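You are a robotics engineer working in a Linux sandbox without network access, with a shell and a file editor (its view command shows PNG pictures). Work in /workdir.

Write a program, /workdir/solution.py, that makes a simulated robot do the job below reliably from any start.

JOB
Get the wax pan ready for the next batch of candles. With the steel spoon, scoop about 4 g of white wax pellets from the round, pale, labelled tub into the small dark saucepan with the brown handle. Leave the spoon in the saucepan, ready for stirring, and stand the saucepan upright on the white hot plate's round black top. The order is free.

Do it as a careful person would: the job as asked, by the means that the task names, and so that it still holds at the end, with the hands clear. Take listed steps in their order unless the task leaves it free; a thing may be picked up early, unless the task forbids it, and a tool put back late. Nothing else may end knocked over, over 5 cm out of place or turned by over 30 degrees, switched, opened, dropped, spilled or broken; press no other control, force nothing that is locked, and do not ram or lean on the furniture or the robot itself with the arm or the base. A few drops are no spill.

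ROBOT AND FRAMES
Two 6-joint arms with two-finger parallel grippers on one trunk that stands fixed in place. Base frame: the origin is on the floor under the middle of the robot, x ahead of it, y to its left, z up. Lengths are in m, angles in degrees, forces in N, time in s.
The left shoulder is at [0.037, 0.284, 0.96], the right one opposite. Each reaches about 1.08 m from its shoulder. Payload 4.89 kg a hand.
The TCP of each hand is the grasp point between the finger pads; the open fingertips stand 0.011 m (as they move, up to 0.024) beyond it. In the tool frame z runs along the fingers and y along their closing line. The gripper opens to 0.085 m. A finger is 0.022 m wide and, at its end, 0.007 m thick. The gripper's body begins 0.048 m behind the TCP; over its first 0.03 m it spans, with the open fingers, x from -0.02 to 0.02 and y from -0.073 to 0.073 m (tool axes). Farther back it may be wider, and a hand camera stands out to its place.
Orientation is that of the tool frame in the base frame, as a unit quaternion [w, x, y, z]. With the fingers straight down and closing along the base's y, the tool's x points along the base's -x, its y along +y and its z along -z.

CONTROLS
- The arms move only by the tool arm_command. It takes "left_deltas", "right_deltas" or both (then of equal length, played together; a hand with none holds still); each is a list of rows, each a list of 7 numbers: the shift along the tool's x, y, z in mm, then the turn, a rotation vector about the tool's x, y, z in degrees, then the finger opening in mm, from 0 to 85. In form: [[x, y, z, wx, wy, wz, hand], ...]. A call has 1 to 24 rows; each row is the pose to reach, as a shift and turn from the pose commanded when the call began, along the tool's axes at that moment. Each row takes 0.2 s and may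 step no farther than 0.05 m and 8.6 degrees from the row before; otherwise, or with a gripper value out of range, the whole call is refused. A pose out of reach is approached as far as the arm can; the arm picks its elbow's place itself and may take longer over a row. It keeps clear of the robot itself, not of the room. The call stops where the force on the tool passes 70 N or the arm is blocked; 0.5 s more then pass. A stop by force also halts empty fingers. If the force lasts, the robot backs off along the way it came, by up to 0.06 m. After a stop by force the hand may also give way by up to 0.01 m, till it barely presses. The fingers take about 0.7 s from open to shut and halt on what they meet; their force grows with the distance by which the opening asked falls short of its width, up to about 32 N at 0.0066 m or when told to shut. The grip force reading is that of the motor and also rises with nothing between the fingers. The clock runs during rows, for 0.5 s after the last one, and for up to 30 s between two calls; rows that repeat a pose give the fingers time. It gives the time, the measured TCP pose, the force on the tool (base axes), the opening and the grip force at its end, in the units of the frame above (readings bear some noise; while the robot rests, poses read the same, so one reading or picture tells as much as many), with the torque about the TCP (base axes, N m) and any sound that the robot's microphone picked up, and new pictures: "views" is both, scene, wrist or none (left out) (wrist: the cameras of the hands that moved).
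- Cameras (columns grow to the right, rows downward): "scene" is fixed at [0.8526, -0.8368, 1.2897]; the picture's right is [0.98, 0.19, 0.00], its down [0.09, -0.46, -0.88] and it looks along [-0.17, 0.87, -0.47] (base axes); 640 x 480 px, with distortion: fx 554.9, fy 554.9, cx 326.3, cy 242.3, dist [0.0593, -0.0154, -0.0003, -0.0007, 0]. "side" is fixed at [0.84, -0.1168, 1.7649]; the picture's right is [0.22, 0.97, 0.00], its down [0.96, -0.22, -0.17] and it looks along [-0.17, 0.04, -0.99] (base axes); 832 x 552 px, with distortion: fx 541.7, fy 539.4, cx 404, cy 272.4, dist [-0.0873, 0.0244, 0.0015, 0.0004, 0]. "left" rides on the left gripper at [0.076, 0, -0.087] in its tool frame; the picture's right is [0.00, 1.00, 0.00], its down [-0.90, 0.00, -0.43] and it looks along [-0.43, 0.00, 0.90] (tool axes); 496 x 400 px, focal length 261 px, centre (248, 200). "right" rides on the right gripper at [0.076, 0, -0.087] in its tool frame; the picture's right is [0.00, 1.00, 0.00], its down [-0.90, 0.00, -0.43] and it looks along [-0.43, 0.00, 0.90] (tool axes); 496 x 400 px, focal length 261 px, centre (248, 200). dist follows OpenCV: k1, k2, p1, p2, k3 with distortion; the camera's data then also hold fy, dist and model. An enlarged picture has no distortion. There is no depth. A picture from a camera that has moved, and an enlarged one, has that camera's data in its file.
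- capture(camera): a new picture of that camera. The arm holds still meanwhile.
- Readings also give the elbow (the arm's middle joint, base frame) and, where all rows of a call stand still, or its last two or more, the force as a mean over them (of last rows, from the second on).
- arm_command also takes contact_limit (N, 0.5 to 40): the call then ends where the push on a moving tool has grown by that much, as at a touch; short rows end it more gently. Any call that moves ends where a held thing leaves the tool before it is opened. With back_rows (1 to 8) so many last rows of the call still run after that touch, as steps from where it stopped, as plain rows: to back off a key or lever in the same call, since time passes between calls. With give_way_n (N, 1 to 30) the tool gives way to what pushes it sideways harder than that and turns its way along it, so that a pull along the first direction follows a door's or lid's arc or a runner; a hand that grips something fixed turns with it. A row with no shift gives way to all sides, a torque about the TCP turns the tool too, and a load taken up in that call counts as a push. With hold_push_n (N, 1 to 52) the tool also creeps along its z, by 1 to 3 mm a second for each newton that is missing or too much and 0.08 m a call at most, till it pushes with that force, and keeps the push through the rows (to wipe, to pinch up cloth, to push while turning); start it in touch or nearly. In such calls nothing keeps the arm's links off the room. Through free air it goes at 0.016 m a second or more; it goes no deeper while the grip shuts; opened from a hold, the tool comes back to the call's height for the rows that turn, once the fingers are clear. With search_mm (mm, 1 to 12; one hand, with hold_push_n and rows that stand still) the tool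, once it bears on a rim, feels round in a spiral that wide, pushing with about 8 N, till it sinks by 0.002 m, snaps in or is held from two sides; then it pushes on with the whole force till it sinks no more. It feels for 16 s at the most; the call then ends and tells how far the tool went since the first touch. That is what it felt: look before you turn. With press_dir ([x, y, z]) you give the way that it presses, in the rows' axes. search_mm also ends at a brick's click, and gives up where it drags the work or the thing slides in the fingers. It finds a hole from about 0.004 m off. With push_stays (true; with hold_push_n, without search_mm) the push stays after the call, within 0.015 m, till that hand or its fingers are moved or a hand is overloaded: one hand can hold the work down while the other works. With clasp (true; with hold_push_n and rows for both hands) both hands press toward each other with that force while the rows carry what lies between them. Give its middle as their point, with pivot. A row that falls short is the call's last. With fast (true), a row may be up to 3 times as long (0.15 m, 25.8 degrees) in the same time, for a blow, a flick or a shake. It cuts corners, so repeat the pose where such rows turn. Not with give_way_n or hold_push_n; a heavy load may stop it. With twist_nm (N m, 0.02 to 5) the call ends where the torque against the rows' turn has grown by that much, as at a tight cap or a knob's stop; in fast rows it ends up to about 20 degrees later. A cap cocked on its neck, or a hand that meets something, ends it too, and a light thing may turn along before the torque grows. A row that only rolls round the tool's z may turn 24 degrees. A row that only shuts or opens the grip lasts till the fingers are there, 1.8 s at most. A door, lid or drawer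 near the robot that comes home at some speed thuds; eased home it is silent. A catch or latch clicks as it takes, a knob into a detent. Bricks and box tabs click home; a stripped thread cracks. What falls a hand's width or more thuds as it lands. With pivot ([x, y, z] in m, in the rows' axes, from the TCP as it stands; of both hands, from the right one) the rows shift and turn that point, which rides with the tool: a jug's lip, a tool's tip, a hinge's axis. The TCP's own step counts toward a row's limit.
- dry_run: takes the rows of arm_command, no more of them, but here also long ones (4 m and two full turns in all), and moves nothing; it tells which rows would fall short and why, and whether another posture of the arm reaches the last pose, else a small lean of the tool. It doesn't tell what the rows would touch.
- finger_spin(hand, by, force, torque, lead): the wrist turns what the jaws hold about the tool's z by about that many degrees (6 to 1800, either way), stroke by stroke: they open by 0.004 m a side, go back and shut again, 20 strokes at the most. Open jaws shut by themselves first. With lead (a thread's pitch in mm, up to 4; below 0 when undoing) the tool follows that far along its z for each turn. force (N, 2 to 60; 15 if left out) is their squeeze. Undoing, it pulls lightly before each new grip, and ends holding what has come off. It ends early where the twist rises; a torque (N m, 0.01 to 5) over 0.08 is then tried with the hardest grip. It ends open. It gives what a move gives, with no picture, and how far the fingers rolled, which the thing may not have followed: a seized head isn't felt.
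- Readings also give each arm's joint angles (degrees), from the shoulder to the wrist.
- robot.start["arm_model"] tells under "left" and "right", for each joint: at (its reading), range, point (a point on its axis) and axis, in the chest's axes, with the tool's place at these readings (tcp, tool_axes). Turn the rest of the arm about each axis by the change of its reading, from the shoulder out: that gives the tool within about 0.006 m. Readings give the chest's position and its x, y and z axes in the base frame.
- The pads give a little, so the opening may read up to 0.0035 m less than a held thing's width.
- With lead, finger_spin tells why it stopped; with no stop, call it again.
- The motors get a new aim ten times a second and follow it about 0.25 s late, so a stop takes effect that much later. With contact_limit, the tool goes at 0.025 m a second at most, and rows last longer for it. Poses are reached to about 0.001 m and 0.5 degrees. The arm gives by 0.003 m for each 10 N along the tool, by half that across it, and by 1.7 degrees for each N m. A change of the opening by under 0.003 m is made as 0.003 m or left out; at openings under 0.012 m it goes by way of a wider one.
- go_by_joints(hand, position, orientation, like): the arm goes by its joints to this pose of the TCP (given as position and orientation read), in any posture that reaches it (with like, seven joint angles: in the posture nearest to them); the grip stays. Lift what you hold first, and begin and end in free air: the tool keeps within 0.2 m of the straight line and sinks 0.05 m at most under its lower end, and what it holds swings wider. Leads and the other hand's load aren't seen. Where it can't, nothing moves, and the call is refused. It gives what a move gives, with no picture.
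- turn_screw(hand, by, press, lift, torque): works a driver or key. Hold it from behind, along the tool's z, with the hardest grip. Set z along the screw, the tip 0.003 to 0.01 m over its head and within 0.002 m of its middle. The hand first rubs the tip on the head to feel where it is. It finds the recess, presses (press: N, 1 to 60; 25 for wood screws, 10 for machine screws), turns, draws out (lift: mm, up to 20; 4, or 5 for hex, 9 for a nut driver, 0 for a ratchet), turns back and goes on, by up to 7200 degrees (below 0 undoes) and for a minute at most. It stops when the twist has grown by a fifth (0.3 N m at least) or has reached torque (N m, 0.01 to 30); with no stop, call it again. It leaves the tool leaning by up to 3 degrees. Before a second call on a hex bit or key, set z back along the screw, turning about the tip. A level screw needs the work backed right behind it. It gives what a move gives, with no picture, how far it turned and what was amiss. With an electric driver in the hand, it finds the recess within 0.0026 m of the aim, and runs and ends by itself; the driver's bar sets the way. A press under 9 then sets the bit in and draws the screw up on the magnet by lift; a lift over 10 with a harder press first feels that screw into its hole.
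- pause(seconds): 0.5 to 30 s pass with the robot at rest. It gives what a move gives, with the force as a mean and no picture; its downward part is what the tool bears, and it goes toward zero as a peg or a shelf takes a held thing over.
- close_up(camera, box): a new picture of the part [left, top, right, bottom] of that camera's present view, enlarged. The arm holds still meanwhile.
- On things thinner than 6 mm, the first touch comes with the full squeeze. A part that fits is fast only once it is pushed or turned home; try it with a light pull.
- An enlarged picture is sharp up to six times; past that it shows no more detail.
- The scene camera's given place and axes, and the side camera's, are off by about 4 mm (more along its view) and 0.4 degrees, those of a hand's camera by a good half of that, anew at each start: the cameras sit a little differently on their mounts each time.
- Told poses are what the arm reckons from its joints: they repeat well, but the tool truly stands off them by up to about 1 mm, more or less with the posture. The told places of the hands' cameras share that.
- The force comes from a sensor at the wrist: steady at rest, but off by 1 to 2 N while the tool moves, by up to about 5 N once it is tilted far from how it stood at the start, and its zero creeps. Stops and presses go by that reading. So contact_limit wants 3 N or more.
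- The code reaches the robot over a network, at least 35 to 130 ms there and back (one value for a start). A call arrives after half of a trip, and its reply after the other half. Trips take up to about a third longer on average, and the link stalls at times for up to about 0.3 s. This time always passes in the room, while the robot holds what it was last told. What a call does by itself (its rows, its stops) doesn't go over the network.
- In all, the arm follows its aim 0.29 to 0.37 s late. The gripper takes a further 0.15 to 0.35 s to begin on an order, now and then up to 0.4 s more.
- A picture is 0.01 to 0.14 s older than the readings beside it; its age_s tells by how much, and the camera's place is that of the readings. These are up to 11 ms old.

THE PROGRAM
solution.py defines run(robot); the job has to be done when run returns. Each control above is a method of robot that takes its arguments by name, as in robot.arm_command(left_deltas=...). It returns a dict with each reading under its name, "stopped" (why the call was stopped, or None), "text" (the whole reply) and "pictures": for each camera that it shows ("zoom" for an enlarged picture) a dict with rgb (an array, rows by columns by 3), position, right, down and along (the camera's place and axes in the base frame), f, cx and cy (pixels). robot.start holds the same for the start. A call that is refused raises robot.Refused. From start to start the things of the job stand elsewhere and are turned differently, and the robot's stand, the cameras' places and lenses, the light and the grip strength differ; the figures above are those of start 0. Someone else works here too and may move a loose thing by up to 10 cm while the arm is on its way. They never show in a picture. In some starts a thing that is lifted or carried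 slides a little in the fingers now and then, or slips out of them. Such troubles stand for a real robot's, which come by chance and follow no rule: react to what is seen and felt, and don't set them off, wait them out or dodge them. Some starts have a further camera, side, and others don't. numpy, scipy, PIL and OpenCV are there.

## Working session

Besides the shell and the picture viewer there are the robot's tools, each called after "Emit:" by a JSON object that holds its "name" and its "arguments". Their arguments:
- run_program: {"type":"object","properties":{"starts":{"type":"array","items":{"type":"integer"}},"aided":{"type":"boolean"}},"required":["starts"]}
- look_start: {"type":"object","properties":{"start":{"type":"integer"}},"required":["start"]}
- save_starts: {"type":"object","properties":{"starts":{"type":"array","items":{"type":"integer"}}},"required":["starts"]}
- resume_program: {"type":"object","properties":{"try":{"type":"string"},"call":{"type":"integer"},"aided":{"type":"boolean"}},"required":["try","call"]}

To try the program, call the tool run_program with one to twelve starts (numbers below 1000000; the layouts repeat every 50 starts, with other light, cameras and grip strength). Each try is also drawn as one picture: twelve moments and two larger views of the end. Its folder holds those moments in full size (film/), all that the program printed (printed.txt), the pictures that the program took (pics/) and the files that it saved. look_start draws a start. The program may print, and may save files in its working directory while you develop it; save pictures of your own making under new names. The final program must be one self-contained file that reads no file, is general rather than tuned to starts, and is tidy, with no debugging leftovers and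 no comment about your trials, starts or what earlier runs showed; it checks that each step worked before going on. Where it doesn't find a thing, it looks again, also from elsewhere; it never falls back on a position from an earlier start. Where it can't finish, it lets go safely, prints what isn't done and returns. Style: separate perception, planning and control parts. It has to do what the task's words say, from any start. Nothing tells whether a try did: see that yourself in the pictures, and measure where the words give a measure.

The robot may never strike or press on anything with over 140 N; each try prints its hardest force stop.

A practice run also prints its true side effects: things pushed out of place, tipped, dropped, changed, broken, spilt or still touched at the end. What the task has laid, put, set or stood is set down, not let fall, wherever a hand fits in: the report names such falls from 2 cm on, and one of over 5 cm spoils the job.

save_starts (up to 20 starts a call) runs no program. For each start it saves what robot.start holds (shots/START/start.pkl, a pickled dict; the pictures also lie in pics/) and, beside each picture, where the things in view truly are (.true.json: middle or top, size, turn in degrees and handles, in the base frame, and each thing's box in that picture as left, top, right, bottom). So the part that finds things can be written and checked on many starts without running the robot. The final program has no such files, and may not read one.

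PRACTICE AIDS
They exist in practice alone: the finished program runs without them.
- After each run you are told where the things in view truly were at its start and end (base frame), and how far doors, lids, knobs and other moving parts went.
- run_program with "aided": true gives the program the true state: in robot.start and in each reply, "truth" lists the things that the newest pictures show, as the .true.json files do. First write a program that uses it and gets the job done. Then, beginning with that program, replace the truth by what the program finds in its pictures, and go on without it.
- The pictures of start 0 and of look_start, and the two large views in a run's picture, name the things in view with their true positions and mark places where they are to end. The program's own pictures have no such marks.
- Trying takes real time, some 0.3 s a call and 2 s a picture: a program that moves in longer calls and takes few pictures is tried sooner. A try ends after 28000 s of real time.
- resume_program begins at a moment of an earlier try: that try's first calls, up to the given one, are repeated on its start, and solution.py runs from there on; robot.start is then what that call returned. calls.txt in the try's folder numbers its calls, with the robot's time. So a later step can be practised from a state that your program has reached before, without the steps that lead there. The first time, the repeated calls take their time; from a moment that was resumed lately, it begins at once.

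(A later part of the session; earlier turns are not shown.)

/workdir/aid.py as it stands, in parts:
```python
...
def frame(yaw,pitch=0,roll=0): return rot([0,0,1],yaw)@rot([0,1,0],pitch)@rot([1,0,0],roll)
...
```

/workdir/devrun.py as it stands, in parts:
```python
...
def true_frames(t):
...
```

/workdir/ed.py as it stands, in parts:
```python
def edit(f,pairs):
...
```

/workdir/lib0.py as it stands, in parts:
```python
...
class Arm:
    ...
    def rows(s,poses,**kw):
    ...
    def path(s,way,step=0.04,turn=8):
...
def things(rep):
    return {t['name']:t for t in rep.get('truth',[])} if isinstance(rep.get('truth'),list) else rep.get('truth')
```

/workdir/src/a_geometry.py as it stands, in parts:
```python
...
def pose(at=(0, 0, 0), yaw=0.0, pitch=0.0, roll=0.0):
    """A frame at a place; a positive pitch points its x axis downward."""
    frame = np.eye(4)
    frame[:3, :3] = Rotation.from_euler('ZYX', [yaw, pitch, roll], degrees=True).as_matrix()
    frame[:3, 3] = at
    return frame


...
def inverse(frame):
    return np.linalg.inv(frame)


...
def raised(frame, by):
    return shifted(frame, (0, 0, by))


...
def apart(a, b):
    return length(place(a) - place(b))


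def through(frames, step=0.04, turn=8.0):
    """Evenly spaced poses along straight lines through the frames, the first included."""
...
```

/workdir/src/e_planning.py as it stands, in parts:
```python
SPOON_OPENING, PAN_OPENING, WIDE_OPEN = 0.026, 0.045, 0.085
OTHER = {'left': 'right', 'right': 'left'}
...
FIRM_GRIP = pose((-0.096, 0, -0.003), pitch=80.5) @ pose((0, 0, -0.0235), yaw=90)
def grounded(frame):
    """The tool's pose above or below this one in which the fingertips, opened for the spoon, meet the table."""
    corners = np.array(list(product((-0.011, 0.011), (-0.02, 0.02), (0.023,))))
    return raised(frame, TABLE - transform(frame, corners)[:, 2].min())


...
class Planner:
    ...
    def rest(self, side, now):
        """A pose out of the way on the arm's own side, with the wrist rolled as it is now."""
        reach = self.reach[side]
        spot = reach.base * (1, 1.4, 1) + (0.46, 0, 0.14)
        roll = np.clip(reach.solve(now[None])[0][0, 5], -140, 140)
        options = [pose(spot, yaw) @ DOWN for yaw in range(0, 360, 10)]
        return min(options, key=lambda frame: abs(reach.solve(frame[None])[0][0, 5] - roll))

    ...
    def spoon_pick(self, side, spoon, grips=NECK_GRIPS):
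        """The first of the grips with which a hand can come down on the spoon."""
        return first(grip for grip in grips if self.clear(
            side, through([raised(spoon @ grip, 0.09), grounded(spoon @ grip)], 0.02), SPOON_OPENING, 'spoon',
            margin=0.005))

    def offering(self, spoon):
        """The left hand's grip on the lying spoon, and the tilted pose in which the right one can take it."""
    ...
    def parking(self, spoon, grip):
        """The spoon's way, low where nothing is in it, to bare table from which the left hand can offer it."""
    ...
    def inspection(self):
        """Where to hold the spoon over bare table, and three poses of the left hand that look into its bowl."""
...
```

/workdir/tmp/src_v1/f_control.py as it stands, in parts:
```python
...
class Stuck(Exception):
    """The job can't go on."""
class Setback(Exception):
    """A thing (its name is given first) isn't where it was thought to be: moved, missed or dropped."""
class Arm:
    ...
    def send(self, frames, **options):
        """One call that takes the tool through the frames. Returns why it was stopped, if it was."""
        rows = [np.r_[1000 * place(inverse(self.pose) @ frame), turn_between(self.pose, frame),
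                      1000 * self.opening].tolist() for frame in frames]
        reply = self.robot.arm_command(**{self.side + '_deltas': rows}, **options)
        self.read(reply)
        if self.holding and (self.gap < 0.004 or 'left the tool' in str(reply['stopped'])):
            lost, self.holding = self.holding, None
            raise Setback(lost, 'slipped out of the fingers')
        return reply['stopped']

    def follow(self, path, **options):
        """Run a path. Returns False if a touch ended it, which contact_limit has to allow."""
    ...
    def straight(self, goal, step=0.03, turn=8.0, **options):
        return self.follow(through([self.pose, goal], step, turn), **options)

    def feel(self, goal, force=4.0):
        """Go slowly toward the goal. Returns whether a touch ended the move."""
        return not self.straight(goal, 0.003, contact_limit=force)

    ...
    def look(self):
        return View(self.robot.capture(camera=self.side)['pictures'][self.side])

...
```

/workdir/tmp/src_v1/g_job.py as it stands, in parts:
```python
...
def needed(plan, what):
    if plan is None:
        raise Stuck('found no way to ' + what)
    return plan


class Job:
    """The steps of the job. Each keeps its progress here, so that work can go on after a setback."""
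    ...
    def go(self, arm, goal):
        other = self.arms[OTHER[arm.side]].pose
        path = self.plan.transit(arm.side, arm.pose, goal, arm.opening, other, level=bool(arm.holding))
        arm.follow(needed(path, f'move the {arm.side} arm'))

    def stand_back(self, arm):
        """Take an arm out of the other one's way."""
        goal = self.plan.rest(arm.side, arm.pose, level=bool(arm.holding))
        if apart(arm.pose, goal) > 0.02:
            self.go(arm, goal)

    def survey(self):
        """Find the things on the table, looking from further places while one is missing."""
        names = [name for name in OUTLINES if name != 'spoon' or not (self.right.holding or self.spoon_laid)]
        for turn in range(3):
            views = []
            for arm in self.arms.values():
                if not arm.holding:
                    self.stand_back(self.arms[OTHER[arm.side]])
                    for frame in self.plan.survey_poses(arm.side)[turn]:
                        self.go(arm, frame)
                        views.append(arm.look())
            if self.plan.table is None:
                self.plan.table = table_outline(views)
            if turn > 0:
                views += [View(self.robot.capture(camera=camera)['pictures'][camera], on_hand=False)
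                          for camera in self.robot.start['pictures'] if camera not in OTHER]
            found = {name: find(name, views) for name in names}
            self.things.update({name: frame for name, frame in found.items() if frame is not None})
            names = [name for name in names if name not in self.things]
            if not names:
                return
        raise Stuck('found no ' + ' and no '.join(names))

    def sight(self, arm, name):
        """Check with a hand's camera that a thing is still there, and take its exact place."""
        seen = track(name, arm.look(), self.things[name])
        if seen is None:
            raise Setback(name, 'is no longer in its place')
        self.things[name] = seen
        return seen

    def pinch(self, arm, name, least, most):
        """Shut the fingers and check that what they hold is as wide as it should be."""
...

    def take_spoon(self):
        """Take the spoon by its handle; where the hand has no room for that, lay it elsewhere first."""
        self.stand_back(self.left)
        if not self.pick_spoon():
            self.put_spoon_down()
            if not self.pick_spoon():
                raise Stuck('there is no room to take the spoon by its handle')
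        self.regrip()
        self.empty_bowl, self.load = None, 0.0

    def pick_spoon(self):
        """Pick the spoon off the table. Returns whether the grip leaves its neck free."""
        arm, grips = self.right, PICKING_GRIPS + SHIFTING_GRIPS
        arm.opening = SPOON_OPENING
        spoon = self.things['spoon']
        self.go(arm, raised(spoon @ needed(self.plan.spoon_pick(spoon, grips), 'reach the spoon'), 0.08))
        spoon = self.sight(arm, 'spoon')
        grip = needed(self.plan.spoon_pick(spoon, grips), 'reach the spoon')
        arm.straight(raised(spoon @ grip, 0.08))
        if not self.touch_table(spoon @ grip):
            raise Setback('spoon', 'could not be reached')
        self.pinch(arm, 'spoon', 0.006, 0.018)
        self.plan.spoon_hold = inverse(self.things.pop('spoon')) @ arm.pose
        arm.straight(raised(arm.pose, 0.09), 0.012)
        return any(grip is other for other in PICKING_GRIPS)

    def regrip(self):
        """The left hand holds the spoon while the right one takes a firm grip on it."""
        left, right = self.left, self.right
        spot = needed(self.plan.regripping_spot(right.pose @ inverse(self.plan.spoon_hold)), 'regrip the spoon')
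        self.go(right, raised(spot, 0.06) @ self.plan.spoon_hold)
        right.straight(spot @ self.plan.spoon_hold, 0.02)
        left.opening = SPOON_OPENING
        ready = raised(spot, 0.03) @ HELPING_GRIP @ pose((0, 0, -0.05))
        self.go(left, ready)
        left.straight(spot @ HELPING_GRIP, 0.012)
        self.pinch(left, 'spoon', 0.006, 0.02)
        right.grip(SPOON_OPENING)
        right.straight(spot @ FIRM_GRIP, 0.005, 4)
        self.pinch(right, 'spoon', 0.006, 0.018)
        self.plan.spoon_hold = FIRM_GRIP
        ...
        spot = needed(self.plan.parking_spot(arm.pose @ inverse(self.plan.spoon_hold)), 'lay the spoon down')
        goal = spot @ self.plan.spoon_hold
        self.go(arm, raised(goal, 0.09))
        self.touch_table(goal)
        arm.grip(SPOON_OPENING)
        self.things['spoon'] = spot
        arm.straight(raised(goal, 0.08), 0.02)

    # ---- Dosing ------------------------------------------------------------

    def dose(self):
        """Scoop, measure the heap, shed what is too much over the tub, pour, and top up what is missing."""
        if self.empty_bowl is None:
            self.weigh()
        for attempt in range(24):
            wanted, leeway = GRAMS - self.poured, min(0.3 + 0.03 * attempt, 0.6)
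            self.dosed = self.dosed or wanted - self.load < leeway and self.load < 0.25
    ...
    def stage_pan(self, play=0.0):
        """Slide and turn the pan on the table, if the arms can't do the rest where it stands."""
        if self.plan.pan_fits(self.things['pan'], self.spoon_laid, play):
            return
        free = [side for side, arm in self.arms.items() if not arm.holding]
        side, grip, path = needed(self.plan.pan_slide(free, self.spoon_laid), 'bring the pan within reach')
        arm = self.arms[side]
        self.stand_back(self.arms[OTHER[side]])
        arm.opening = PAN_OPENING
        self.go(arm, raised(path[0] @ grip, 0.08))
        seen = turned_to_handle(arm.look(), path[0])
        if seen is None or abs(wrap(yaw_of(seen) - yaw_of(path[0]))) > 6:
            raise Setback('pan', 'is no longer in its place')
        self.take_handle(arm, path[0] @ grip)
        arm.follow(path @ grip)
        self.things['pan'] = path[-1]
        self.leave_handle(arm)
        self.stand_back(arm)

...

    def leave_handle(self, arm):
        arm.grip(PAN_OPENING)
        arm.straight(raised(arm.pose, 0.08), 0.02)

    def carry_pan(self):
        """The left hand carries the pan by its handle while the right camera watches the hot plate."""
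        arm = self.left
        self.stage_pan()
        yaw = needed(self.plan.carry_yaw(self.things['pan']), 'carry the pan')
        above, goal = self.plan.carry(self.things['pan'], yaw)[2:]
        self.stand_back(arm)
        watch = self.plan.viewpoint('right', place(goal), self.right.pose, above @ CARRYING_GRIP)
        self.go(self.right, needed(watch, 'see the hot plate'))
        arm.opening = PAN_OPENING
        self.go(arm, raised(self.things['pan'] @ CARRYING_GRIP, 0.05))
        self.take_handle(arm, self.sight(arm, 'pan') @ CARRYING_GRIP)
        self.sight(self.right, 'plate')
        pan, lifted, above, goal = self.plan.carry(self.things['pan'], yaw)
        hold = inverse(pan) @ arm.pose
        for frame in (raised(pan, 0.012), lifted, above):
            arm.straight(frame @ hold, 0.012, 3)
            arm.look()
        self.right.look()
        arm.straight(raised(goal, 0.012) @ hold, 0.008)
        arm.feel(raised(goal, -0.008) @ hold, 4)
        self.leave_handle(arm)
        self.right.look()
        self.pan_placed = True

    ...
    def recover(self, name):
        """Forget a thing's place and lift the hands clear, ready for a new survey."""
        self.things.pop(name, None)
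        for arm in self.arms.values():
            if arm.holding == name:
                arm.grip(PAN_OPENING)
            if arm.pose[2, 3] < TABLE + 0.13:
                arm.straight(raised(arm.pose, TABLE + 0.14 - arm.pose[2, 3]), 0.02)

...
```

```bash
cd /workdir && cat build.sh devrun.py cal.py smoke.py t_plan.py brief.py ed.py dev.py; ls runs | tail -30
```

```text
cd /workdir; cat src/[a-g]_*.py devrun.py "$@" > solution.py; python smoke.py 2 3

# ---- development wrapper
import pickle, traceback, time
T0=time.time(); CAP=5400
DEBUG=[]; LOG=[]; PICS=[]; TRUE={}
def log(*a): LOG.append(' '.join(str(np.round(x,4).tolist()) if isinstance(x,(np.ndarray,float)) else str(x) for x in a))
def true_frames(t):
    out={}
    if 'wax pan' in t:
        a=t['wax pan']; c=np.array(a['centre'])-0.0575*heading(a['yaw']); out['pan']=pose([c[0],c[1],c[2]-0.033],a['yaw'])
    if 'wax pellet tub' in t: out['tub']=pose([*t['wax pellet tub']['centre'][:2],TABLE])
    if 'hot plate ring' in t: out['plate']=pose([*t['hot plate ring']['top'][:2],TABLE])
    if 'steel spoon' in t:
        a=t['steel spoon']; c=np.array(a['centre'])-0.060*heading(a['yaw']); out['spoon']=pose([c[0],c[1],TABLE],a['yaw']+180)@SPOON_LIE
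    return out
class Spy:
    def __init__(s,robot):
        s.r=robot; s.start=dict(robot.start); s.start['pictures']={**{c:dict(rgb=np.zeros((400,496,3),np.uint8),f=260.7,cx=248,cy=200) for c in ('left','right')},**robot.start['pictures']}; s.Refused=robot.Refused; s.n=0; s.clock=0; s.note(robot.start)
    def note(s,rep):
        now={t['name']:t for t in rep.get('truth',[]) if t['name'] in ('wax pan','wax pellet tub','hot plate ring','steel spoon')}
        TRUE.update(now)
        for c,p in rep.get('pictures',{}).items():
            q=dict(p); q['rgb']=cv2.imencode('.png',p['rgb'])[1]; PICS.append(dict(call=s.n,cam=c,pic=q,truth=dict(TRUE)))
    def __getattr__(s,name):
        def call(**kw):
            if time.time()-T0>CAP: raise KeyError('real-time cap')
            rep=getattr(s.r,name)(**kw); s.n+=1; s.note(rep); s.last=rep; s.clock=rep.get('clock',s.clock)
            extra=[l for l in rep['text'].split('\n') if l and not l.startswith(('left_','right_','chest','clock','pictures','picture','truth','saved')) and 'joints allow' not in l and 'as much as was asked' not in l]
            if name=='arm_command' and extra: log('   [%d t=%s]'%(s.n,rep.get('clock')),' | '.join(extra)[:260])
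            return rep
        return call
def fr(f): return None if f is None else ' '.join('%.1f'%x for x in (*(place(f)*1000),*Rotation.from_matrix(f[:3,:3]).as_euler('ZYX',degrees=True)))
def hook(owner,name,after=None,before=None):
    get=(lambda:globals()[name]) if owner is None else (lambda:getattr(owner,name))
    old=get()
    def new(*a,**k):
        if before: before(*a,**k)
        r=old(*a,**k)
        if after: after(r,*a,**k)
        return r
    globals().__setitem__(name,new) if owner is None else setattr(owner,name,new)
hook(None,'fit_outline',lambda r,*a:DEBUG.append(r[1]))
hook(None,'track',lambda r,n,v,g,*a:log('  track',n,'agree %.2f'%DEBUG[-1],None if r is None else ((place(r)-place(g))*1000).round(1),'true',None if r is None or n not in true_frames(TRUE) else ((place(r)-place(true_frames(TRUE)[n]))*1000).round(1)))
hook(None,'find',lambda r,n,v:log('  find',n,fr(r),'best agree %.2f'%max(DEBUG+[0]),'true',fr(true_frames(TRUE).get(n))),lambda *a:DEBUG.clear())
for m in [m for m in vars(Job) if not m.startswith('_') and m not in ('go','stand_back','sight','undone','hover','tip_spoon','weigh','pinch','touch_table','work','stage_pan','dose','take_spoon')]:
    hook(Job,m,None,lambda j,*a,m=m,**k:log('[%d t=%d r=%d]'%(SPY.n,SPY.clock,time.time()-T0),m,*[x for x in a if isinstance(x,(float,str))]))
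hook(Bowl,'grams',lambda r,b,e:log('  [%d] WEIGH %.2f agree %.2f'%(SPY.n,r,b.agreement),fr(b.frame)))
hook(Job,'pinch',lambda r,j,arm,*a:log('  gap',arm.gap))
hook(Arm,'feel',lambda r,arm,goal,*a:log('  feel',r,((place(arm.pose)-place(goal))*1000).round(1)))
hook(Planner,'scoop_yaw',lambda r,p,u,d:log('  yaw',r,'drift',(d*1000).round()))
hook(None,'stroke_lift',lambda r,*a:log('  lift',r)); hook(None,'shedding_pitch',lambda r,*a:log('  pitch',r))
hook(Setback,'__init__',lambda r,s,*a:log('SETBACK',*a)); hook(Stuck,'__init__',lambda r,s,*a:log('STUCK',*a,[(f.name,f.lineno) for f in traceback.extract_stack()[5:-2] if f.name!='new']))
main=run
def run(robot):
    spy=Spy(robot); globals()['SPY']=spy
    try: main(spy)
    except Exception: log(traceback.format_exc()); print('CRASH',traceback.format_exc()[-200:])
    finally:
        open('log.txt','w').write('\n'.join(LOG)+'\n'); pickle.dump(PICS,open('pics.pkl','wb'))
def cal_pour(j):
    P=j.plan
    if not hasattr(j,'piles'): j.piles=[]
    st=place(j.station[0])*(1,1,0)+TABLE*UP
    spots=[pose((x,y,TABLE)) for x in np.arange(0.56,0.8,0.02) for y in np.arange(-0.35,0.45,0.02)]
    room=lambda s:min(plan_gap(np.array([[s[0,3],s[1,3],0,0]]),P.solids())+0.0,P.on_table(place(s)),length(place(s)-st)-0.06,*[apart(s,q)-0.06 for q in j.piles])
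    for s in sorted(spots,key=room,reverse=True):
        P.things['pile']=raised(s,-0.02); SOLIDS['pile']=SOLIDS['pan'][:1]; r=P.tipping('pile',P.things['pile']); del P.things['pile']
        if r:
            path=np.array([shifted(p,(0.05*(0.5-np.clip((i/len(r[1])-0.4)/0.5,0,1)),0,0)) for i,p in enumerate(r[1])])
            if P.clear('right',path,0.01): break
    log('  PILE',place(s),room(s),j.load); j.piles.append(s)
    j.go(j.right,raised(path[0],0.05)); j.right.follow(path); j.poured+=j.load; j.load=0; j.right.follow(list(path[::-2])+[raised(path[0],0.05)]); j.weigh(); j.poured-=j.load
def cal_end(j):
    j.stand_back(j.right)
    for s in j.piles:
        for a in (j.left,):
            opts=[(abs(P.solve(f[None])[0][0,5])+b*5000,f) for P in [j.plan.reach['left']] for b in (0,0.05,0.1,0.2) for f in camera_poses(place(s)+(-b,b,0.25),place(s),[(0,-0.33)])]
            j.go(a,first(f for f in cheapest(opts) if j.plan.clear('left',[f],0.03,other=j.right.pose))); a.close_up(place(s),0.18)
    print('est %.2f'%j.poured); j.right.holding=None; raise Stuck('cal')
Job.pour=cal_pour; Job.lay_spoon=cal_end; Job.undone=lambda j:[]; CAP=3300
import mock,dev,random,os,sys,time
from t_plan import fake_table
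ROLL=int(sys.argv[3]) if len(sys.argv)>3 else -1
code=open('/workdir/solution.py').read(); head,sep,tail=code.partition('# ---- development wrapper')
for s in range(int(sys.argv[1]),int(sys.argv[2])):
    os.chdir('/workdir'); random.seed(s); m=mock.Mock(s); T=dev.true_frames(m.t); state=dict(load=0); ev=[]; g={}; exec(compile(head,'/workdir/solution.py','exec'),g)
    g.update(find=lambda n,v:T[n],table_outline=lambda v:fake_table(m.t),turned_to_handle=lambda v,p:p,fit_outline=lambda v,o,g,f:(g@dev.pose(roll=ROLL*(f[5]==15)),1.0),View=lambda *a,**k:None)
    class B:
        def __init__(s,v,g,*a): s.frame=g; s.agreement=1
        def grams(s,e): return state['load']
    g['Bowl']=B; J=g['Job']
    def wrap(name,f):
        old=getattr(J,name)
        def new(j,*a): f(*a); ev.append(name[:2]); old(j,*a)
        setattr(J,name,new)
    exec(compile('\n'*head.count('\n')+sep+tail,'/workdir/solution.py','exec'),g); os.chdir('/workdir/tmp')
    wrap('scoop',lambda w:state.update(load=w*random.uniform(0.6,1.7))); wrap('shed',lambda w:state.update(load=state['load']*random.uniform(0.6,1))); wrap('pour',lambda:state.update(load=0))
    print(s,end=' '); g['run'](m); print('    ',round(m.clock),m.calls,' '.join(ev))
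from dev import *
def fake_table(t):
    h=t['hot plate ring']; F=pose(h['top'],h['yaw']+90)
    return cv2.convexHull(np.float32(transform(F,np.array([(-.365,-.385,0),(-.365,.8,0),(.2,.8,0),(.2,-.385,0)]))[:,:2]))
if __name__=='__main__':
  for s in eval(sys.argv[1]):
    d,t=load(s); T=true_frames(t); T['spoon']=T['spoon']@pose(roll=-13.5); P=Planner(d,T); P.table=fake_table(t); t0=time.time(); o=[s]; xy=lambda f:'%.2f,%.2f'%tuple(place(f)[:2])
    if P.pan_fits(T['pan'],False,0.012): o.append('stay')
    else:
        sl=P.pan_slide(('left','right'),False)
        if sl is None: print(s,'NO SLIDE'); continue
        o.append(xy(sl[2][-1])); T['pan']=sl[2][-1]
    if P.offering(T['spoon']): o.append('direct')
    else:
        g=P.spoon_pick('right',T['spoon'])
        if g is None: o.append('NOGRIP')
        else:
            w=P.parking(T['spoon'],g); o+=['g%d'%[k for k,x in enumerate(NECK_GRIPS) if x is g][0],w and 'park %s/%d/%s'%(xy(w[-1]),yaw_of(w[-1])+.5,'lo' if w[1][2,3]<.8 else 'HI')]
    del T['spoon']
    ys=[y for y in range(0,181,15) if P.clear('right',[P.over(T['tub'],y),*np.concatenate(P.scoop(y))],0.01,'tub')]
    i=P.inspection()
    o+=[ys and '%d-%d/%d'%(ys[0],ys[-1],len(ys)),P.tipping('pan',T['pan'])[0],[(P.tipping('tub',T['tub'],p) or [None])[0] for p in (70,115)],P.lay_yaw(T['pan']),P.carry_yaw(T['pan']),i and xy(i[0]),round(time.time()-t0,1)]
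    print(*o)
import sys,glob,re
for d in sorted(glob.glob(f'/workdir/runs/{sys.argv[1]}_start*'),key=lambda s:int(s.split('start')[1])):
    if len(sys.argv)>2 and d.split('start')[1] not in sys.argv[2:]: continue
    o=[];n=0
    for l in open(d+'/log.txt'):
        w=l.split()
        if not w: continue
        if l.startswith('['):
            if w[3] not in('recover','survey','leave_handle'): o.append(f'{w[3][:6]}@{w[0][1:]}')
            last=w[2]
        elif 'WEIGH' in l: o.append(f'W{w[2]}({float(w[6]):.0f},{float(w[7])-885:.0f},p{float(w[9]):.0f},r{float(w[10]):.0f})')
        elif 'stopped in' in l: o.append(f'<{w[0][1:]} {w[1][:-1]} row{w[5]} {" ".join(w[8:13])}>')
        elif l.startswith('   ['): o.append(l.strip()[:120])
        elif w[0]=='gap': o.append('g%.1f'%(float(w[1])*1000))
        elif w[0] in('pitch','lift'): o.append('%.3g'%float(w[1]))
        elif w[0]=='SETBACK':
            o.append('!'+w[1]+'-'+w[-1]); n+=1
            if n>3: break
        elif w[0]=='STUCK': o.append(l.strip()[:130]); break
    print(d.split('start')[1]+':',' '.join(o),last)
def edit(f,pairs):
    s=open(f).read()
    for a,b in pairs:
        if isinstance(a,tuple):
            i=s.index(a[0]); j=s.index(a[1],i); s=s[:i]+b+s[j:]
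        else:
            assert a in s,a; s=s.replace(a,b)
    open(f,'w').write(s)
import glob,pickle,time,sys
DEBUG=[]
for f in sorted(glob.glob('/workdir/src/[a-z]_*.py')): exec(compile(open(f).read(),f,'exec'))
from truth import load
def true_frames(t):
    out={}
    if 'wax pan' in t:
        a=t['wax pan']; c=np.array(a['centre'])-0.0575*heading(a['yaw']); out['pan']=pose([c[0],c[1],c[2]-0.033],a['yaw'])
    if 'wax pellet tub' in t: out['tub']=pose([*t['wax pellet tub']['centre'][:2],TABLE])
    if 'hot plate ring' in t: out['plate']=pose([*t['hot plate ring']['top'][:2],TABLE])
    if 'steel spoon' in t:
        a=t['steel spoon']; c=np.array(a['centre'])-0.060*heading(a['yaw']); out['spoon']=pose([c[0],c[1],TABLE],a['yaw']+180)@SPOON_LIE
    return out
def pics(run):
    out=pickle.load(open(f'/workdir/runs/{run}/pics.pkl','rb'))
    for p in out: p['pic']['rgb']=cv2.imdecode(p['pic']['rgb'],1)
    return out
def draw(pic,v,pts,col=(0,0,255),im=None,k=2):
    if im is None: im=cv2.resize(pic['rgb'][...,::-1],None,fx=k,fy=k,interpolation=cv2.INTER_CUBIC)
    for u in v.project(pts)[0]: cv2.circle(im,tuple(np.int32(((u+0.5)*k-0.5)*8)),10,col,-1,cv2.LINE_AA,3)
    return im
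017_start8
018_start0
019_start1
019_start4
020_start1
020_start4
021_start1
021_start4
022_start4
023_start4
024_start1
024_start13
024_start3
024_start4
025_start1
025_start13
025_start3
025_start4
026_start0
026_start1
026_start10
026_start13
026_start14
026_start2
026_start3
026_start5
026_start6
026_start7
026_start8
026_start9
```

View /workdir/start0/pics/000_scene.png

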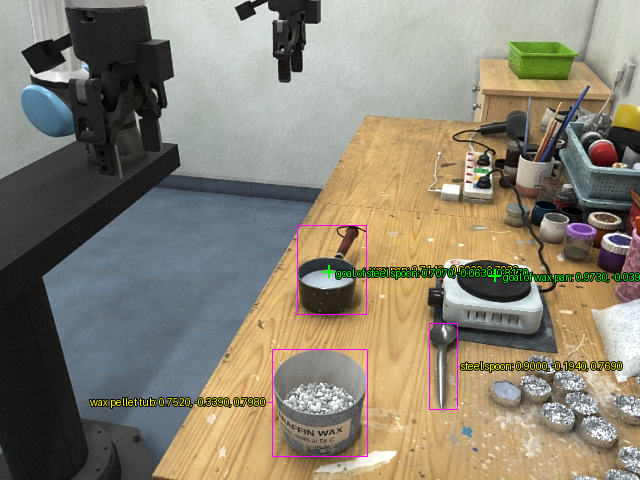

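```bash
cd /workdir && cat mock.py; nproc; ls runs/025_start4 runs/025_start4/film; cat runs/025_start4/log.txt | cut -c1-170
```

```text
from dev import *
class Mock:
    """Kinematic stand-in: checks row limits and reach, returns the start pictures."""
    class Refused(Exception): pass
    def __init__(s,n):
        s.start,s.t=load(n); s.start['truth']=list(s.t.values()); s.clock=0; s.calls=0
        s.P={k:Arm(s,k).pose for k in OTHER}; s.gap={k:0.085 for k in OTHER}; s.reach={k:Reach(s.start,k) for k in OTHER}
    def rep(s,stopped=None):
        r=dict(stopped=stopped,text='',pictures={},clock=s.clock)
        for k in OTHER:
            r[k+'_position']=place(s.P[k]).tolist(); r[k+'_orientation']=np.roll(Rotation.from_matrix(s.P[k][:3,:3]).as_quat(),1).tolist(); r[k+'_opening']=s.gap[k]
        return r
    def arm_command(s,**kw):
        s.calls+=1
        for k in OTHER:
            rows=kw.get(k+'_deltas')
            if not rows: continue
            assert 1<=len(rows)<=24; F=[s.P[k]]
            for r in rows:
                D=pose(np.array(r[:3])/1000); D[:3,:3]=Rotation.from_rotvec(r[3:6],degrees=True).as_matrix(); F.append(s.P[k]@D)
                assert apart(F[-1],F[-2])<=0.05 and length(turn_between(F[-1],F[-2]))<=8.6 and 0<=r[6]<=85
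            assert s.reach[k].slack(s.reach[k].solve(np.array(F))[0])>-6,('reach',k,s.reach[k].solve(np.array(F))[0].round())
            s.P[k]=F[-1]; s.gap[k]=max(rows[-1][6]/1000,0.0105 if k=='right' else 0.017); s.clock+=0.2*len(rows)+0.6
        return s.rep('touch' if 'contact_limit' in kw and getattr(s,'touch',lambda:False)() else None)
    def capture(s,camera): return dict(text='',pictures={camera:s.start['pictures'][camera]})
    def close_up(s,camera,box): return dict(text='',pictures={'zoom':s.start['pictures'][camera]})
2
runs/025_start4:
calls.txt
film
film.png
log.txt
pics
pics.pkl
printed.txt
solution.py

runs/025_start4/film:
00_0s.png
01_18s.png
02_58s.png
03_75s.png
04_95s.png
05_118s.png
06_145s.png
07_177s.png
08_215s.png
09_244s.png
10_296s.png
11_341s.png
[0 t=0] work
[0 t=0] survey
  find tub 605.3 -302.6 760.0 0.0 0.0 0.0 best agree 0.55 true 608.0 -304.0 760.0 0.0 0.0 0.0
  find pan 647.4 279.3 760.0 47.3 0.0 0.0 best agree 0.88 true 646.8 279.9 760.0 47.0 0.0 0.0
  find plate 895.1 69.4 760.0 0.0 0.0 0.0 best agree 0.97 true 897.0 67.0 760.0 0.0 0.0 0.0
  find spoon 829.1 -32.6 771.5 94.1 0.0 -13.5 best agree 0.75 true 832.8 -33.1 771.5 94.0 0.0 -13.5
[10 t=19.0] stage_pan
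[13 t=51.1] take_handle
  feel False [-0.1, 0.4, 0.1]
  gap 0.0175
[17 t=63.0] leave_handle
[20 t=69.8] take_spoon
[20 t=69.8] pick_spoon
  track spoon agree 0.65 [1.3, 4.2, -0.0] true [-2.4, 4.8, -0.0]
   [24 t=80.1] stopped in row 7 (right hand): the force on the tool changed by as much as was asked; the commanded pose now lies on the row's line, as far along as the to
  feel True [0.3, 1.1, 4.9]
  gap 0.0127
[27 t=85.7] dose
  [35] WEIGH 0.00 agree 0.95 718.4 -202.6 887.3 90.5 -0.2 -3.7
[35 t=103.5] scoop 4.0
  yaw 120 drift [0.0, 0.0, 0.0]
  track tub agree 0.34 [2.8, 2.9, 0.0] true [0.1, 4.4, 0.0]
  lift 0.001
  [48] WEIGH 3.58 agree 0.79 718.4 -201.9 888.4 90.7 0.3 -1.5
[48 t=134.3] pour
[48 t=134.3] stage_pan
  track pan agree 0.59 [-0.8, 4.2, 0.0] true [-2.4, 3.9, 0.0]
  [62] WEIGH 0.08 agree 0.90 717.0 -201.8 885.2 90.1 -0.0 1.0
[62 t=177.4] scoop 0.4989
  yaw 180 drift [3.0, 3.0, 0.0]
  track tub agree 0.30 [-2.9, -1.5, 0.0] true [-2.8, 1.9, 0.0]
  lift 0.007
  [75] WEIGH 1.42 agree 0.78 719.4 -202.4 885.9 90.0 0.2 -0.5
[75 t=212.8] shed 0.3506
  pitch 69.9658
  track tub agree 0.37 [4.5, 1.5, 0.0] true [1.7, 3.3, 0.0]
  [87] WEIGH 0.63 agree 0.83 718.9 -201.8 886.1 90.2 0.3 0.1
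[87 t=244.0] pour
[87 t=244.0] stage_pan
  track pan agree 0.65 [0.2, 0.3, 0.0] true [-2.2, 4.1, 0.0]
  [101] WEIGH 0.14 agree 0.85 719.1 -202.6 887.8 90.2 0.4 -1.2
[101 t=285.6] lay_spoon
[101 t=285.6] stage_pan
  track pan agree 0.63 [1.1, 0.7, 0.0] true [-1.1, 4.8, 0.0]
[107 t=299.2] carry_pan
[107 t=299.2] stage_pan
  track pan agree 0.84 [-2.0, -1.8, 0.0] true [-3.1, 2.0, 0.0]
[110 t=306.0] take_handle
  feel False [0.4, -0.4, 0.3]
  gap 0.0168
  track plate agree 0.83 [3.3, 2.0, 0.0] true [1.4, 4.4, 0.0]
   [124 t=328.1] stopped in row 7 (left hand): the force on the tool changed by as much as was asked; the commanded pose now lies on the row's line, as far along as the t
  feel True [-0.2, 0.4, 7.1]
[124 t=328.1] leave_handle
[127 t=331.2] let_go
```

```bash
cd /workdir && cat > /tmp/e1.py <<'EOF'
import sys; sys.path.insert(0,'/workdir')
from ed import edit
edit('/workdir/src/f_control.py',[
("""        if self.holding and (self.gap < 0.004 or 'left the tool' in str(reply['stopped'])):""",
 """        if self.holding and 'left the tool' in str(reply['stopped']):"""),
])
edit('/workdir/src/g_job.py',[
(("    def stand_back(self, arm):","    def survey(self):"),'''    def stand_back(self, arm):
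        """Take an arm out of the other one's way; with the spoon it stays over the table."""
        if arm.holding:
            goal = needed(self.plan.inspection(), 'hold the spoon aside')[0] @ self.plan.spoon_hold
        else:
            goal = self.plan.rest(arm.side, arm.pose)
        if apart(arm.pose, goal) > 0.02:
            self.go(arm, goal)

'''),
(("    def take_spoon(self):","    # ---- Dosing"),'''    def take_spoon(self):
        """The left hand offers the spoon to the right one, which first lays it within reach if need be."""
        for _ in range(5):
            offer = self.plan.offering(self.things['spoon'])
            if offer is None:
                self.park_spoon()
            elif offer := self.plan.offering(self.near_spoon(self.left, offer[0])):
                return self.hand_over(*offer)
        raise Stuck('there is no room to take the spoon by its handle')

    def near_spoon(self, arm, grip):
        """Bring a hand above the lying spoon and see exactly where that is."""
        self.stand_back(self.arms[OTHER[arm.side]])
        arm.opening = SPOON_OPENING
        self.go(arm, raised(self.things['spoon'] @ grip, 0.09))
        return self.sight(arm, 'spoon')

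    def pinch_neck(self, arm, grip):
        """Feel for the table and pinch the spoon just above it. Returns the tool's pose in the spoon's frame."""
        goal = grounded(self.things['spoon'] @ grip)
        arm.follow(through([arm.pose, raised(goal, 0.06), raised(goal, 0.014)], 0.02))
        arm.feel(raised(goal, -0.006), 3.5)
        height = arm.pose[2, 3] - goal[2, 3]
        if height > 0.004:
            raise Setback('spoon', 'could not be reached')
        arm.straight(raised(goal, height + 0.001))
        self.pinch(arm, 'spoon', 0.006, 0.018)
        return inverse(self.things.pop('spoon')) @ arm.pose

    def park_spoon(self):
        arm = self.right
        grip = needed(self.plan.spoon_pick('right', self.things['spoon']), 'reach the spoon')
        spoon = self.near_spoon(arm, grip)
        grip = needed(self.plan.spoon_pick('right', spoon), 'reach the spoon')
        way = needed(self.plan.parking(spoon, grip), 'lay the spoon within reach')
        hold = self.pinch_neck(arm, grip)
        arm.follow(through(way[:-1] + [raised(way[-1], 0.011)], 0.015) @ hold)
        arm.feel(way[-1] @ hold, 3.5)
        self.leave(arm, SPOON_OPENING)
        self.things['spoon'] = way[-1]

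    def hand_over(self, grip, offered):
        left, right = self.left, self.right
        hold = self.pinch_neck(left, grip)
        lying = left.pose
        left.follow(through([lying, raised(lying, 0.008), offered @ hold], 0.008, 5))
        if left.gap < 0.006:
            left.feel(lying, 3.5)
            raise Setback('spoon', 'twisted in the fingers')
        right.opening = SPOON_OPENING
        self.go(right, offered @ FIRM_GRIP @ pose((0, 0, -0.08)))
        right.look()
        right.straight(offered @ FIRM_GRIP, 0.012)
        self.pinch(right, 'spoon', -1, 0.006)
        left.grip(SPOON_OPENING)
        left.straight(left.pose @ pose((0, 0, -0.06)), 0.02)
        self.stand_back(left)
        right.straight(raised(right.pose, 0.1), 0.015)
        self.empty_bowl, self.load = None, 0.0

    def put_spoon_down(self):
        """Stand the spoon's bowl on bare table, as flat as the hand allows, and let it go."""
        arm = self.right
        self.stand_back(arm)
        arm.straight(raised(arm.pose, -0.08), 0.02)
        arm.feel(raised(arm.pose, -0.04), 3.5)
        arm.grip(SPOON_OPENING)
        arm.straight(arm.pose @ pose((0, 0, -0.08)), 0.008)

    def leave(self, arm, opening):
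        arm.grip(opening)
        arm.straight(raised(arm.pose, 0.08), 0.02)

'''),
(("    def leave_handle(self, arm):","    def carry_pan"),""),
("self.leave_handle(arm)","self.leave(arm, PAN_OPENING)"),
("            if arm.holding == name:","            if name and arm.holding == name:"),
])
edit('/workdir/mock.py',[("s.gap[k]=max(rows[-1][6]/1000,0.0105 if k=='right' else 0.017)","s.gap[k]=rows[-1][6]/1000 if rows[-1][6] else min(s.gap[k],0.002 if k=='right' and F[-1][2,2]>-0.75 else 0.015)")])
edit('/workdir/smoke.py',[("else -1","else -13"),("T=dev.true_frames(m.t);","T=dev.true_frames(m.t); T['spoon']=T['spoon']@dev.pose(roll=-13.5);")])
edit('/workdir/cal.py',[("print('est %.2f'%j.poured); j.right.holding=None; raise Stuck('cal')","print('est %.2f'%j.poured); Job.let_go=lambda j:None; raise Stuck('cal')")])
EOF
python /tmp/e1.py; sh build.sh cal.py; python smoke.py 0 6; python t_plan.py "range(12,40)"
```

```text
2 est 4.03
Stopping: cal.
Done, with about 4.0 g of pellets.
     198 80 sc sh sh po
0 est 4.24
Stopping: cal.
Done, with about 4.2 g of pellets.
     179 72 sc sh sh po
1 est 4.39
Stopping: cal.
Done, with about 4.4 g of pellets.
     195 78 sc po sc sh po
2 est 4.03
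Stopping: cal.
Done, with about 4.0 g of pellets.
     198 80 sc sh sh po
3 est 4.11
Stopping: cal.
Done, with about 4.1 g of pellets.
     174 70 sc po sc po
4 est 3.84
Stopping: cal.
Done, with about 3.8 g of pellets.
     201 81 sc po sc po
5 est 4.23
Stopping: cal.
Done, with about 4.2 g of pellets.
     177 78 sc sh sh po
12 0.72,0.10 g0 park 0.76,-0.00/90/lo 0-120/9 90 [90, 90] 75 110 0.82,-0.26 3.1
13 stay g0 park 0.72,-0.12/90/lo 45-135/7 90 [90, 90] 105 85 0.72,-0.24 0.7
14 0.72,0.14 g0 park 0.68,-0.21/115/lo 0-120/9 110 [90, 90] 45 110 0.70,-0.10 11.1
15 stay g0 park 0.72,-0.03/90/lo 0-105/8 90 [90, 90] 75 90 0.84,-0.28 0.3
16 0.70,0.02 g0 park 0.70,-0.09/115/lo 0-120/9 90 [90, 90] 60 110 0.80,-0.24 1.8
17 stay direct 0-105/8 90 [90, 90] 75 90 0.66,0.02 0.1
18 0.70,0.12 g0 park 0.72,-0.12/90/lo 45-135/7 90 [90, 90] 90 110 0.68,-0.30 1.8
19 0.72,0.10 g0 park 0.74,-0.09/90/lo 0-105/8 90 [90, 90] 75 110 0.84,-0.26 1.8
20 0.70,0.12 g0 park 0.80,0.06/90/lo 0-105/8 90 [90, 90] 75 110 0.72,0.00 3.2
21 stay g0 park 0.80,0.12/90/HI 0-105/8 90 [90, 90] 60 90 0.82,-0.20 2.4
22 0.68,0.14 g0 park 0.76,0.06/90/lo 0-120/9 90 [90, 90] 75 110 0.82,-0.14 2.5
23 0.64,0.20 g0 park 0.76,-0.06/90/lo 0-135/10 90 [90, 90] 45 110 0.68,-0.02 3.2
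24 0.72,0.10 g0 None 0-120/9 90 [90, 90] 45 110 0.84,0.00 2.2
25 0.64,0.18 direct 0-120/9 90 [90, 90] 75 110 0.82,-0.04 1.6
26 0.70,0.12 g0 park 0.78,0.03/90/lo 0-120/9 90 [90, 90] 75 110 0.84,-0.20 1.0
27 0.70,0.12 g0 park 0.80,0.03/90/lo 0-120/9 90 [90, 90] 75 110 0.82,-0.12 3.6
28 stay g0 park 0.66,-0.06/90/HI 0-105/8 90 [90, 90] 75 95 0.66,-0.16 0.4
29 0.70,0.12 g0 None 0-105/8 90 [90, 90] 75 110 0.72,-0.10 2.6
30 0.68,0.14 g0 park 0.78,0.06/65/HI 0-105/8 90 [90, 90] 75 110 0.68,-0.14 0.3
31 0.72,0.10 g1 park 0.70,-0.15/115/HI 0-105/8 90 [90, 90] 75 110 0.76,-0.12 4.2
32 0.66,0.16 g0 park 0.78,-0.00/90/lo 0-120/9 90 [90, 90] 75 110 0.78,-0.10 3.1
33 0.70,0.06 g0 park 0.76,-0.06/90/lo 0-90/7 90 [90, 90] 75 110 0.68,-0.22 0.7
34 0.66,0.16 g4 park 0.74,0.09/65/HI 0-105/8 90 [90, 90] 75 110 0.68,-0.10 2.2
35 0.72,0.02 g0 park 0.82,0.18/90/HI 0-105/8 90 [90, 90] 75 110 0.84,-0.12 2.8
36 0.70,0.10 g0 park 0.74,-0.09/90/lo 45-135/7 90 [90, 90] 90 110 0.74,-0.26 1.1
37 0.64,0.02 g0 park 0.74,-0.09/90/lo 0-120/9 90 [90, 90] 75 110 0.76,-0.18 0.5
38 0.64,0.18 g0 park 0.78,-0.00/90/lo 0-120/9 90 [90, 90] 75 110 0.82,-0.10 0.6
39 0.72,0.10 g0 park 0.78,-0.03/90/lo 0-120/9 90 [90, 90] 90 110 0.76,-0.18 4.3
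```

Emit:
{"name": "run_program", "arguments": {"starts": [4,5,10], "aided": true}}

```text
start 4: the program ran to its end; ended at 292 s after 119 calls; force stops 0; side effects: spilled 4 ml or g; spoon is still touched; something was spilt; picture: runs/027_start4/film.png
truly, at the start (base frame, m): steel spoon middle [0.837, -0.093, 0.769], turned -86.0 degrees; wax pellet tub middle [0.608, -0.304, 0.798], turned -87.0 degrees; wax pan middle [0.686, 0.322, 0.793], turned 47.0 degrees; hot plate ring top [0.897, 0.067, 0.826], turned -86.0 degrees; hot plate knob middle [0.811, 0.033, 0.792], turned to 0.0 degrees (shut 0.0, open 240.0)
truly, at the end (base frame, m): steel spoon middle [0.719, -0.234, 0.904], turned -90.0 degrees; wax pellet tub middle [0.604, -0.291, 0.798], turned -88.0 degrees; wax pan middle [0.582, 0.273, 0.793], turned 111.0 degrees; hot plate ring top [0.897, 0.067, 0.826], turned -86.0 degrees; hot plate knob middle [0.811, 0.033, 0.792], turned to -0.0 degrees (shut 0.0, open 240.0); foil mould middle [0.937, -0.319, 0.767], turned 62.0 degrees; wax-filled foil mould middle [0.924, -0.132, 0.767], turned 97.0 degrees; foil mould middle [1.01, -0.263, 0.767], turned -115.0 degrees; foil mould middle [1.014, -0.304, 0.767], turned -77.0 degrees; hot plate middle [0.892, 0.069, 0.794], turned -84.0 degrees; foil mould middle [0.96, -0.112, 0.767], turned 132.0 degrees; foil mould middle [0.985, -0.156, 0.767], turned -65.0 degrees; foil mould middle [0.972, -0.064, 0.767], turned 149.0 degrees; square felt mat middle [0.9, 0.071, 0.761], its own corners [[0.801, 0.158, 0.761], [0.816, -0.029, 0.761], [0.997, -0.015, 0.761], [0.983, 0.171, 0.761]], 100% lying open; foil mould middle [1.046, -0.244, 0.767], turned 141.0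 degrees; foil mould middle [1.03, -0.167, 0.767], turned 59.0 degrees
truly, parts that move: hot plate knob turns from 0 (shut) to 240 (open) degrees: 0 at the start, 0 to 0 on the way, -0 at the end; blue socket switch turns from -13 (shut) to 13 (open) degrees: 13 at the start, 13 to 13 on the way, 13 at the end
est 3.80
Stopping: cal.
Done, with about 3.8 g of pellets.

start 5: the program ran to its end; ended at 603 s after 199 calls; force stops 0; side effects: spilled 4 ml or g; spoon was dropped, not set down; something was spilt; picture: runs/027_start5/film.png
truly, at the start (base frame, m): steel spoon middle [0.899, -0.067, 0.769], turned -84.0 degrees; wax pellet tub middle [0.682, -0.035, 0.798], turned 173.0 degrees; wax pan middle [0.743, 0.155, 0.793], turned -177.0 degrees; hot plate ring top [0.955, 0.095, 0.826], turned -85.0 degrees; hot plate knob middle [0.87, 0.059, 0.792], turned to 0.0 degrees (shut 0.0, open 240.0); phone charger middle [0.832, 0.553, 0.771], turned -87.0 degrees; hot plate cord middle [1.004, 0.385, 0.798]
truly, at the end (base frame, m): steel spoon middle [0.718, -0.051, 0.827], turned -22.0 degrees; wax pellet tub middle [0.68, -0.026, 0.798], turned 173.0 degrees; wax pan middle [0.681, 0.172, 0.793], turned 110.0 degrees; hot plate ring top [0.955, 0.095, 0.826], turned -85.0 degrees; hot plate knob middle [0.87, 0.059, 0.792], turned to -0.0 degrees (shut 0.0, open 240.0); wax-filled foil mould middle [0.986, -0.104, 0.767], turned 98.0 degrees; foil mould middle [1.022, -0.082, 0.767], turned 134.0 degrees; hot plate middle [0.949, 0.097, 0.794], turned -82.0 degrees; foil mould middle [1.032, -0.035, 0.767], turned 150.0 degrees; square felt mat middle [0.958, 0.099, 0.761], its own corners [[0.857, 0.183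, 0.761], [0.876, -0.003, 0.761], [1.057, 0.015, 0.761], [1.038, 0.201, 0.761]], 100% lying open; foil mould middle [1.048, -0.126, 0.767], turned -64.0 degrees; foil mould middle [1.005, -0.29, 0.767], turned 63.0 degrees; foil mould middle [1.067, -0.058, 0.767], turned -130.0 degrees; foil mould middle [1.078, -0.098, 0.767], turned -82.0 degrees; foil mould middle [1.094, -0.136, 0.767], turned 61.0 degrees; foil mould middle [1.075, -0.232, 0.767], turned -114.0 degrees
truly, parts that move: hot plate knob turns from 0 (shut) to 240 (open) degrees: 0 at the start, 0 to 0 on the way, -0 at the end; blue socket switch turns from -13 (shut) to 13 (open) degrees: 13 at the start, 13 to 13 on the way, 13 at the end
The spoon slipped out of the fingers; looking again.
The spoon is no longer in its place; looking again.
The spoon is no longer in its place; looking again.
The spoon is no longer in its place; looking again.
The spoon is no longer in its place; looking again.
The spoon is no longer in its place; looking again.
The spoon is no longer in its place; looking again.
The spoon is no longer in its place; looking again.
The spoon is no longer in its place; looking again.
The spoon is no longer in its place; looking again.
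Done, with about 3.4 g of pellets.

start 10: the program ran to its end; ended at 181 s after 72 calls; force stops 0; side effects: spilled 5 ml or g; spoon is still touched; something was spilt; picture: runs/027_start10/film.png
truly, at the start (base frame, m): steel spoon middle [0.888, -0.157, 0.769], turned -90.0 degrees; wax pellet tub middle [0.754, -0.236, 0.798], turned -79.0 degrees; wax pan middle [0.736, 0.043, 0.793], turned 113.0 degrees; hot plate ring top [0.958, -0.001, 0.826], turned -90.0 degrees
truly, at the end (base frame, m): steel spoon middle [0.639, -0.298, 0.902], turned -88.0 degrees; wax pellet tub middle [0.753, -0.231, 0.798], turned -80.0 degrees; wax pan middle [0.736, 0.043, 0.793], turned 113.0 degrees; hot plate ring top [0.958, -0.001, 0.826], turned -90.0 degrees; phone charger middle [0.878, 0.467, 0.771], turned -92.0 degrees; hot plate knob middle [0.871, -0.029, 0.792], turned to -0.0 degrees (shut 0.0, open 240.0); hot plate cord middle [1.034, 0.284, 0.798]; hot plate middle [0.953, 0.001, 0.794], turned -88.0 degrees; gel medium jar lid middle [1.026, 0.351, 0.792], turned -65.0 degrees; blue socket switch middle [0.926, 0.493, 0.791], turned to 13.0 degrees (shut -13.0, open 13.0); gel medium jar middle [1.026, 0.351, 0.777], turned -65.0 degrees; hot plate plug middle [0.96, 0.483, 0.794], turned -91.0 degrees; square felt mat middle [0.962, 0.003, 0.761], its own corners [[0.869, 0.096, 0.761], [0.871, -0.091, 0.761], [1.053, -0.09, 0.761], [1.051, 0.097, 0.761]], 100% lying open; foil mould middle [0.973, -0.389, 0.767], turned 58.0 degrees; second yellow socket switch middle [0.927, 0.545, 0.791], turned to 13.0 degrees (shut -13.0, open 13.0); white paint jar middle [1.093, 0.292, 0.784], turned -124.0 degrees
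truly, parts that move: hot plate knob turns from 0 (shut) to 240 (open) degrees: 0 at the start, 0 to 0 on the way, -0 at the end; blue socket switch turns from -13 (shut) to 13 (open) degrees: 13 at the start, 13 to 13 on the way, 13 at the end; second yellow socket switch turns from -13 (shut) to 13 (open) degrees: 13 at the start, 13 to 13 on the way, 13 at the end
est 4.22
Stopping: cal.
Done, with about 4.2 g of pellets.
```

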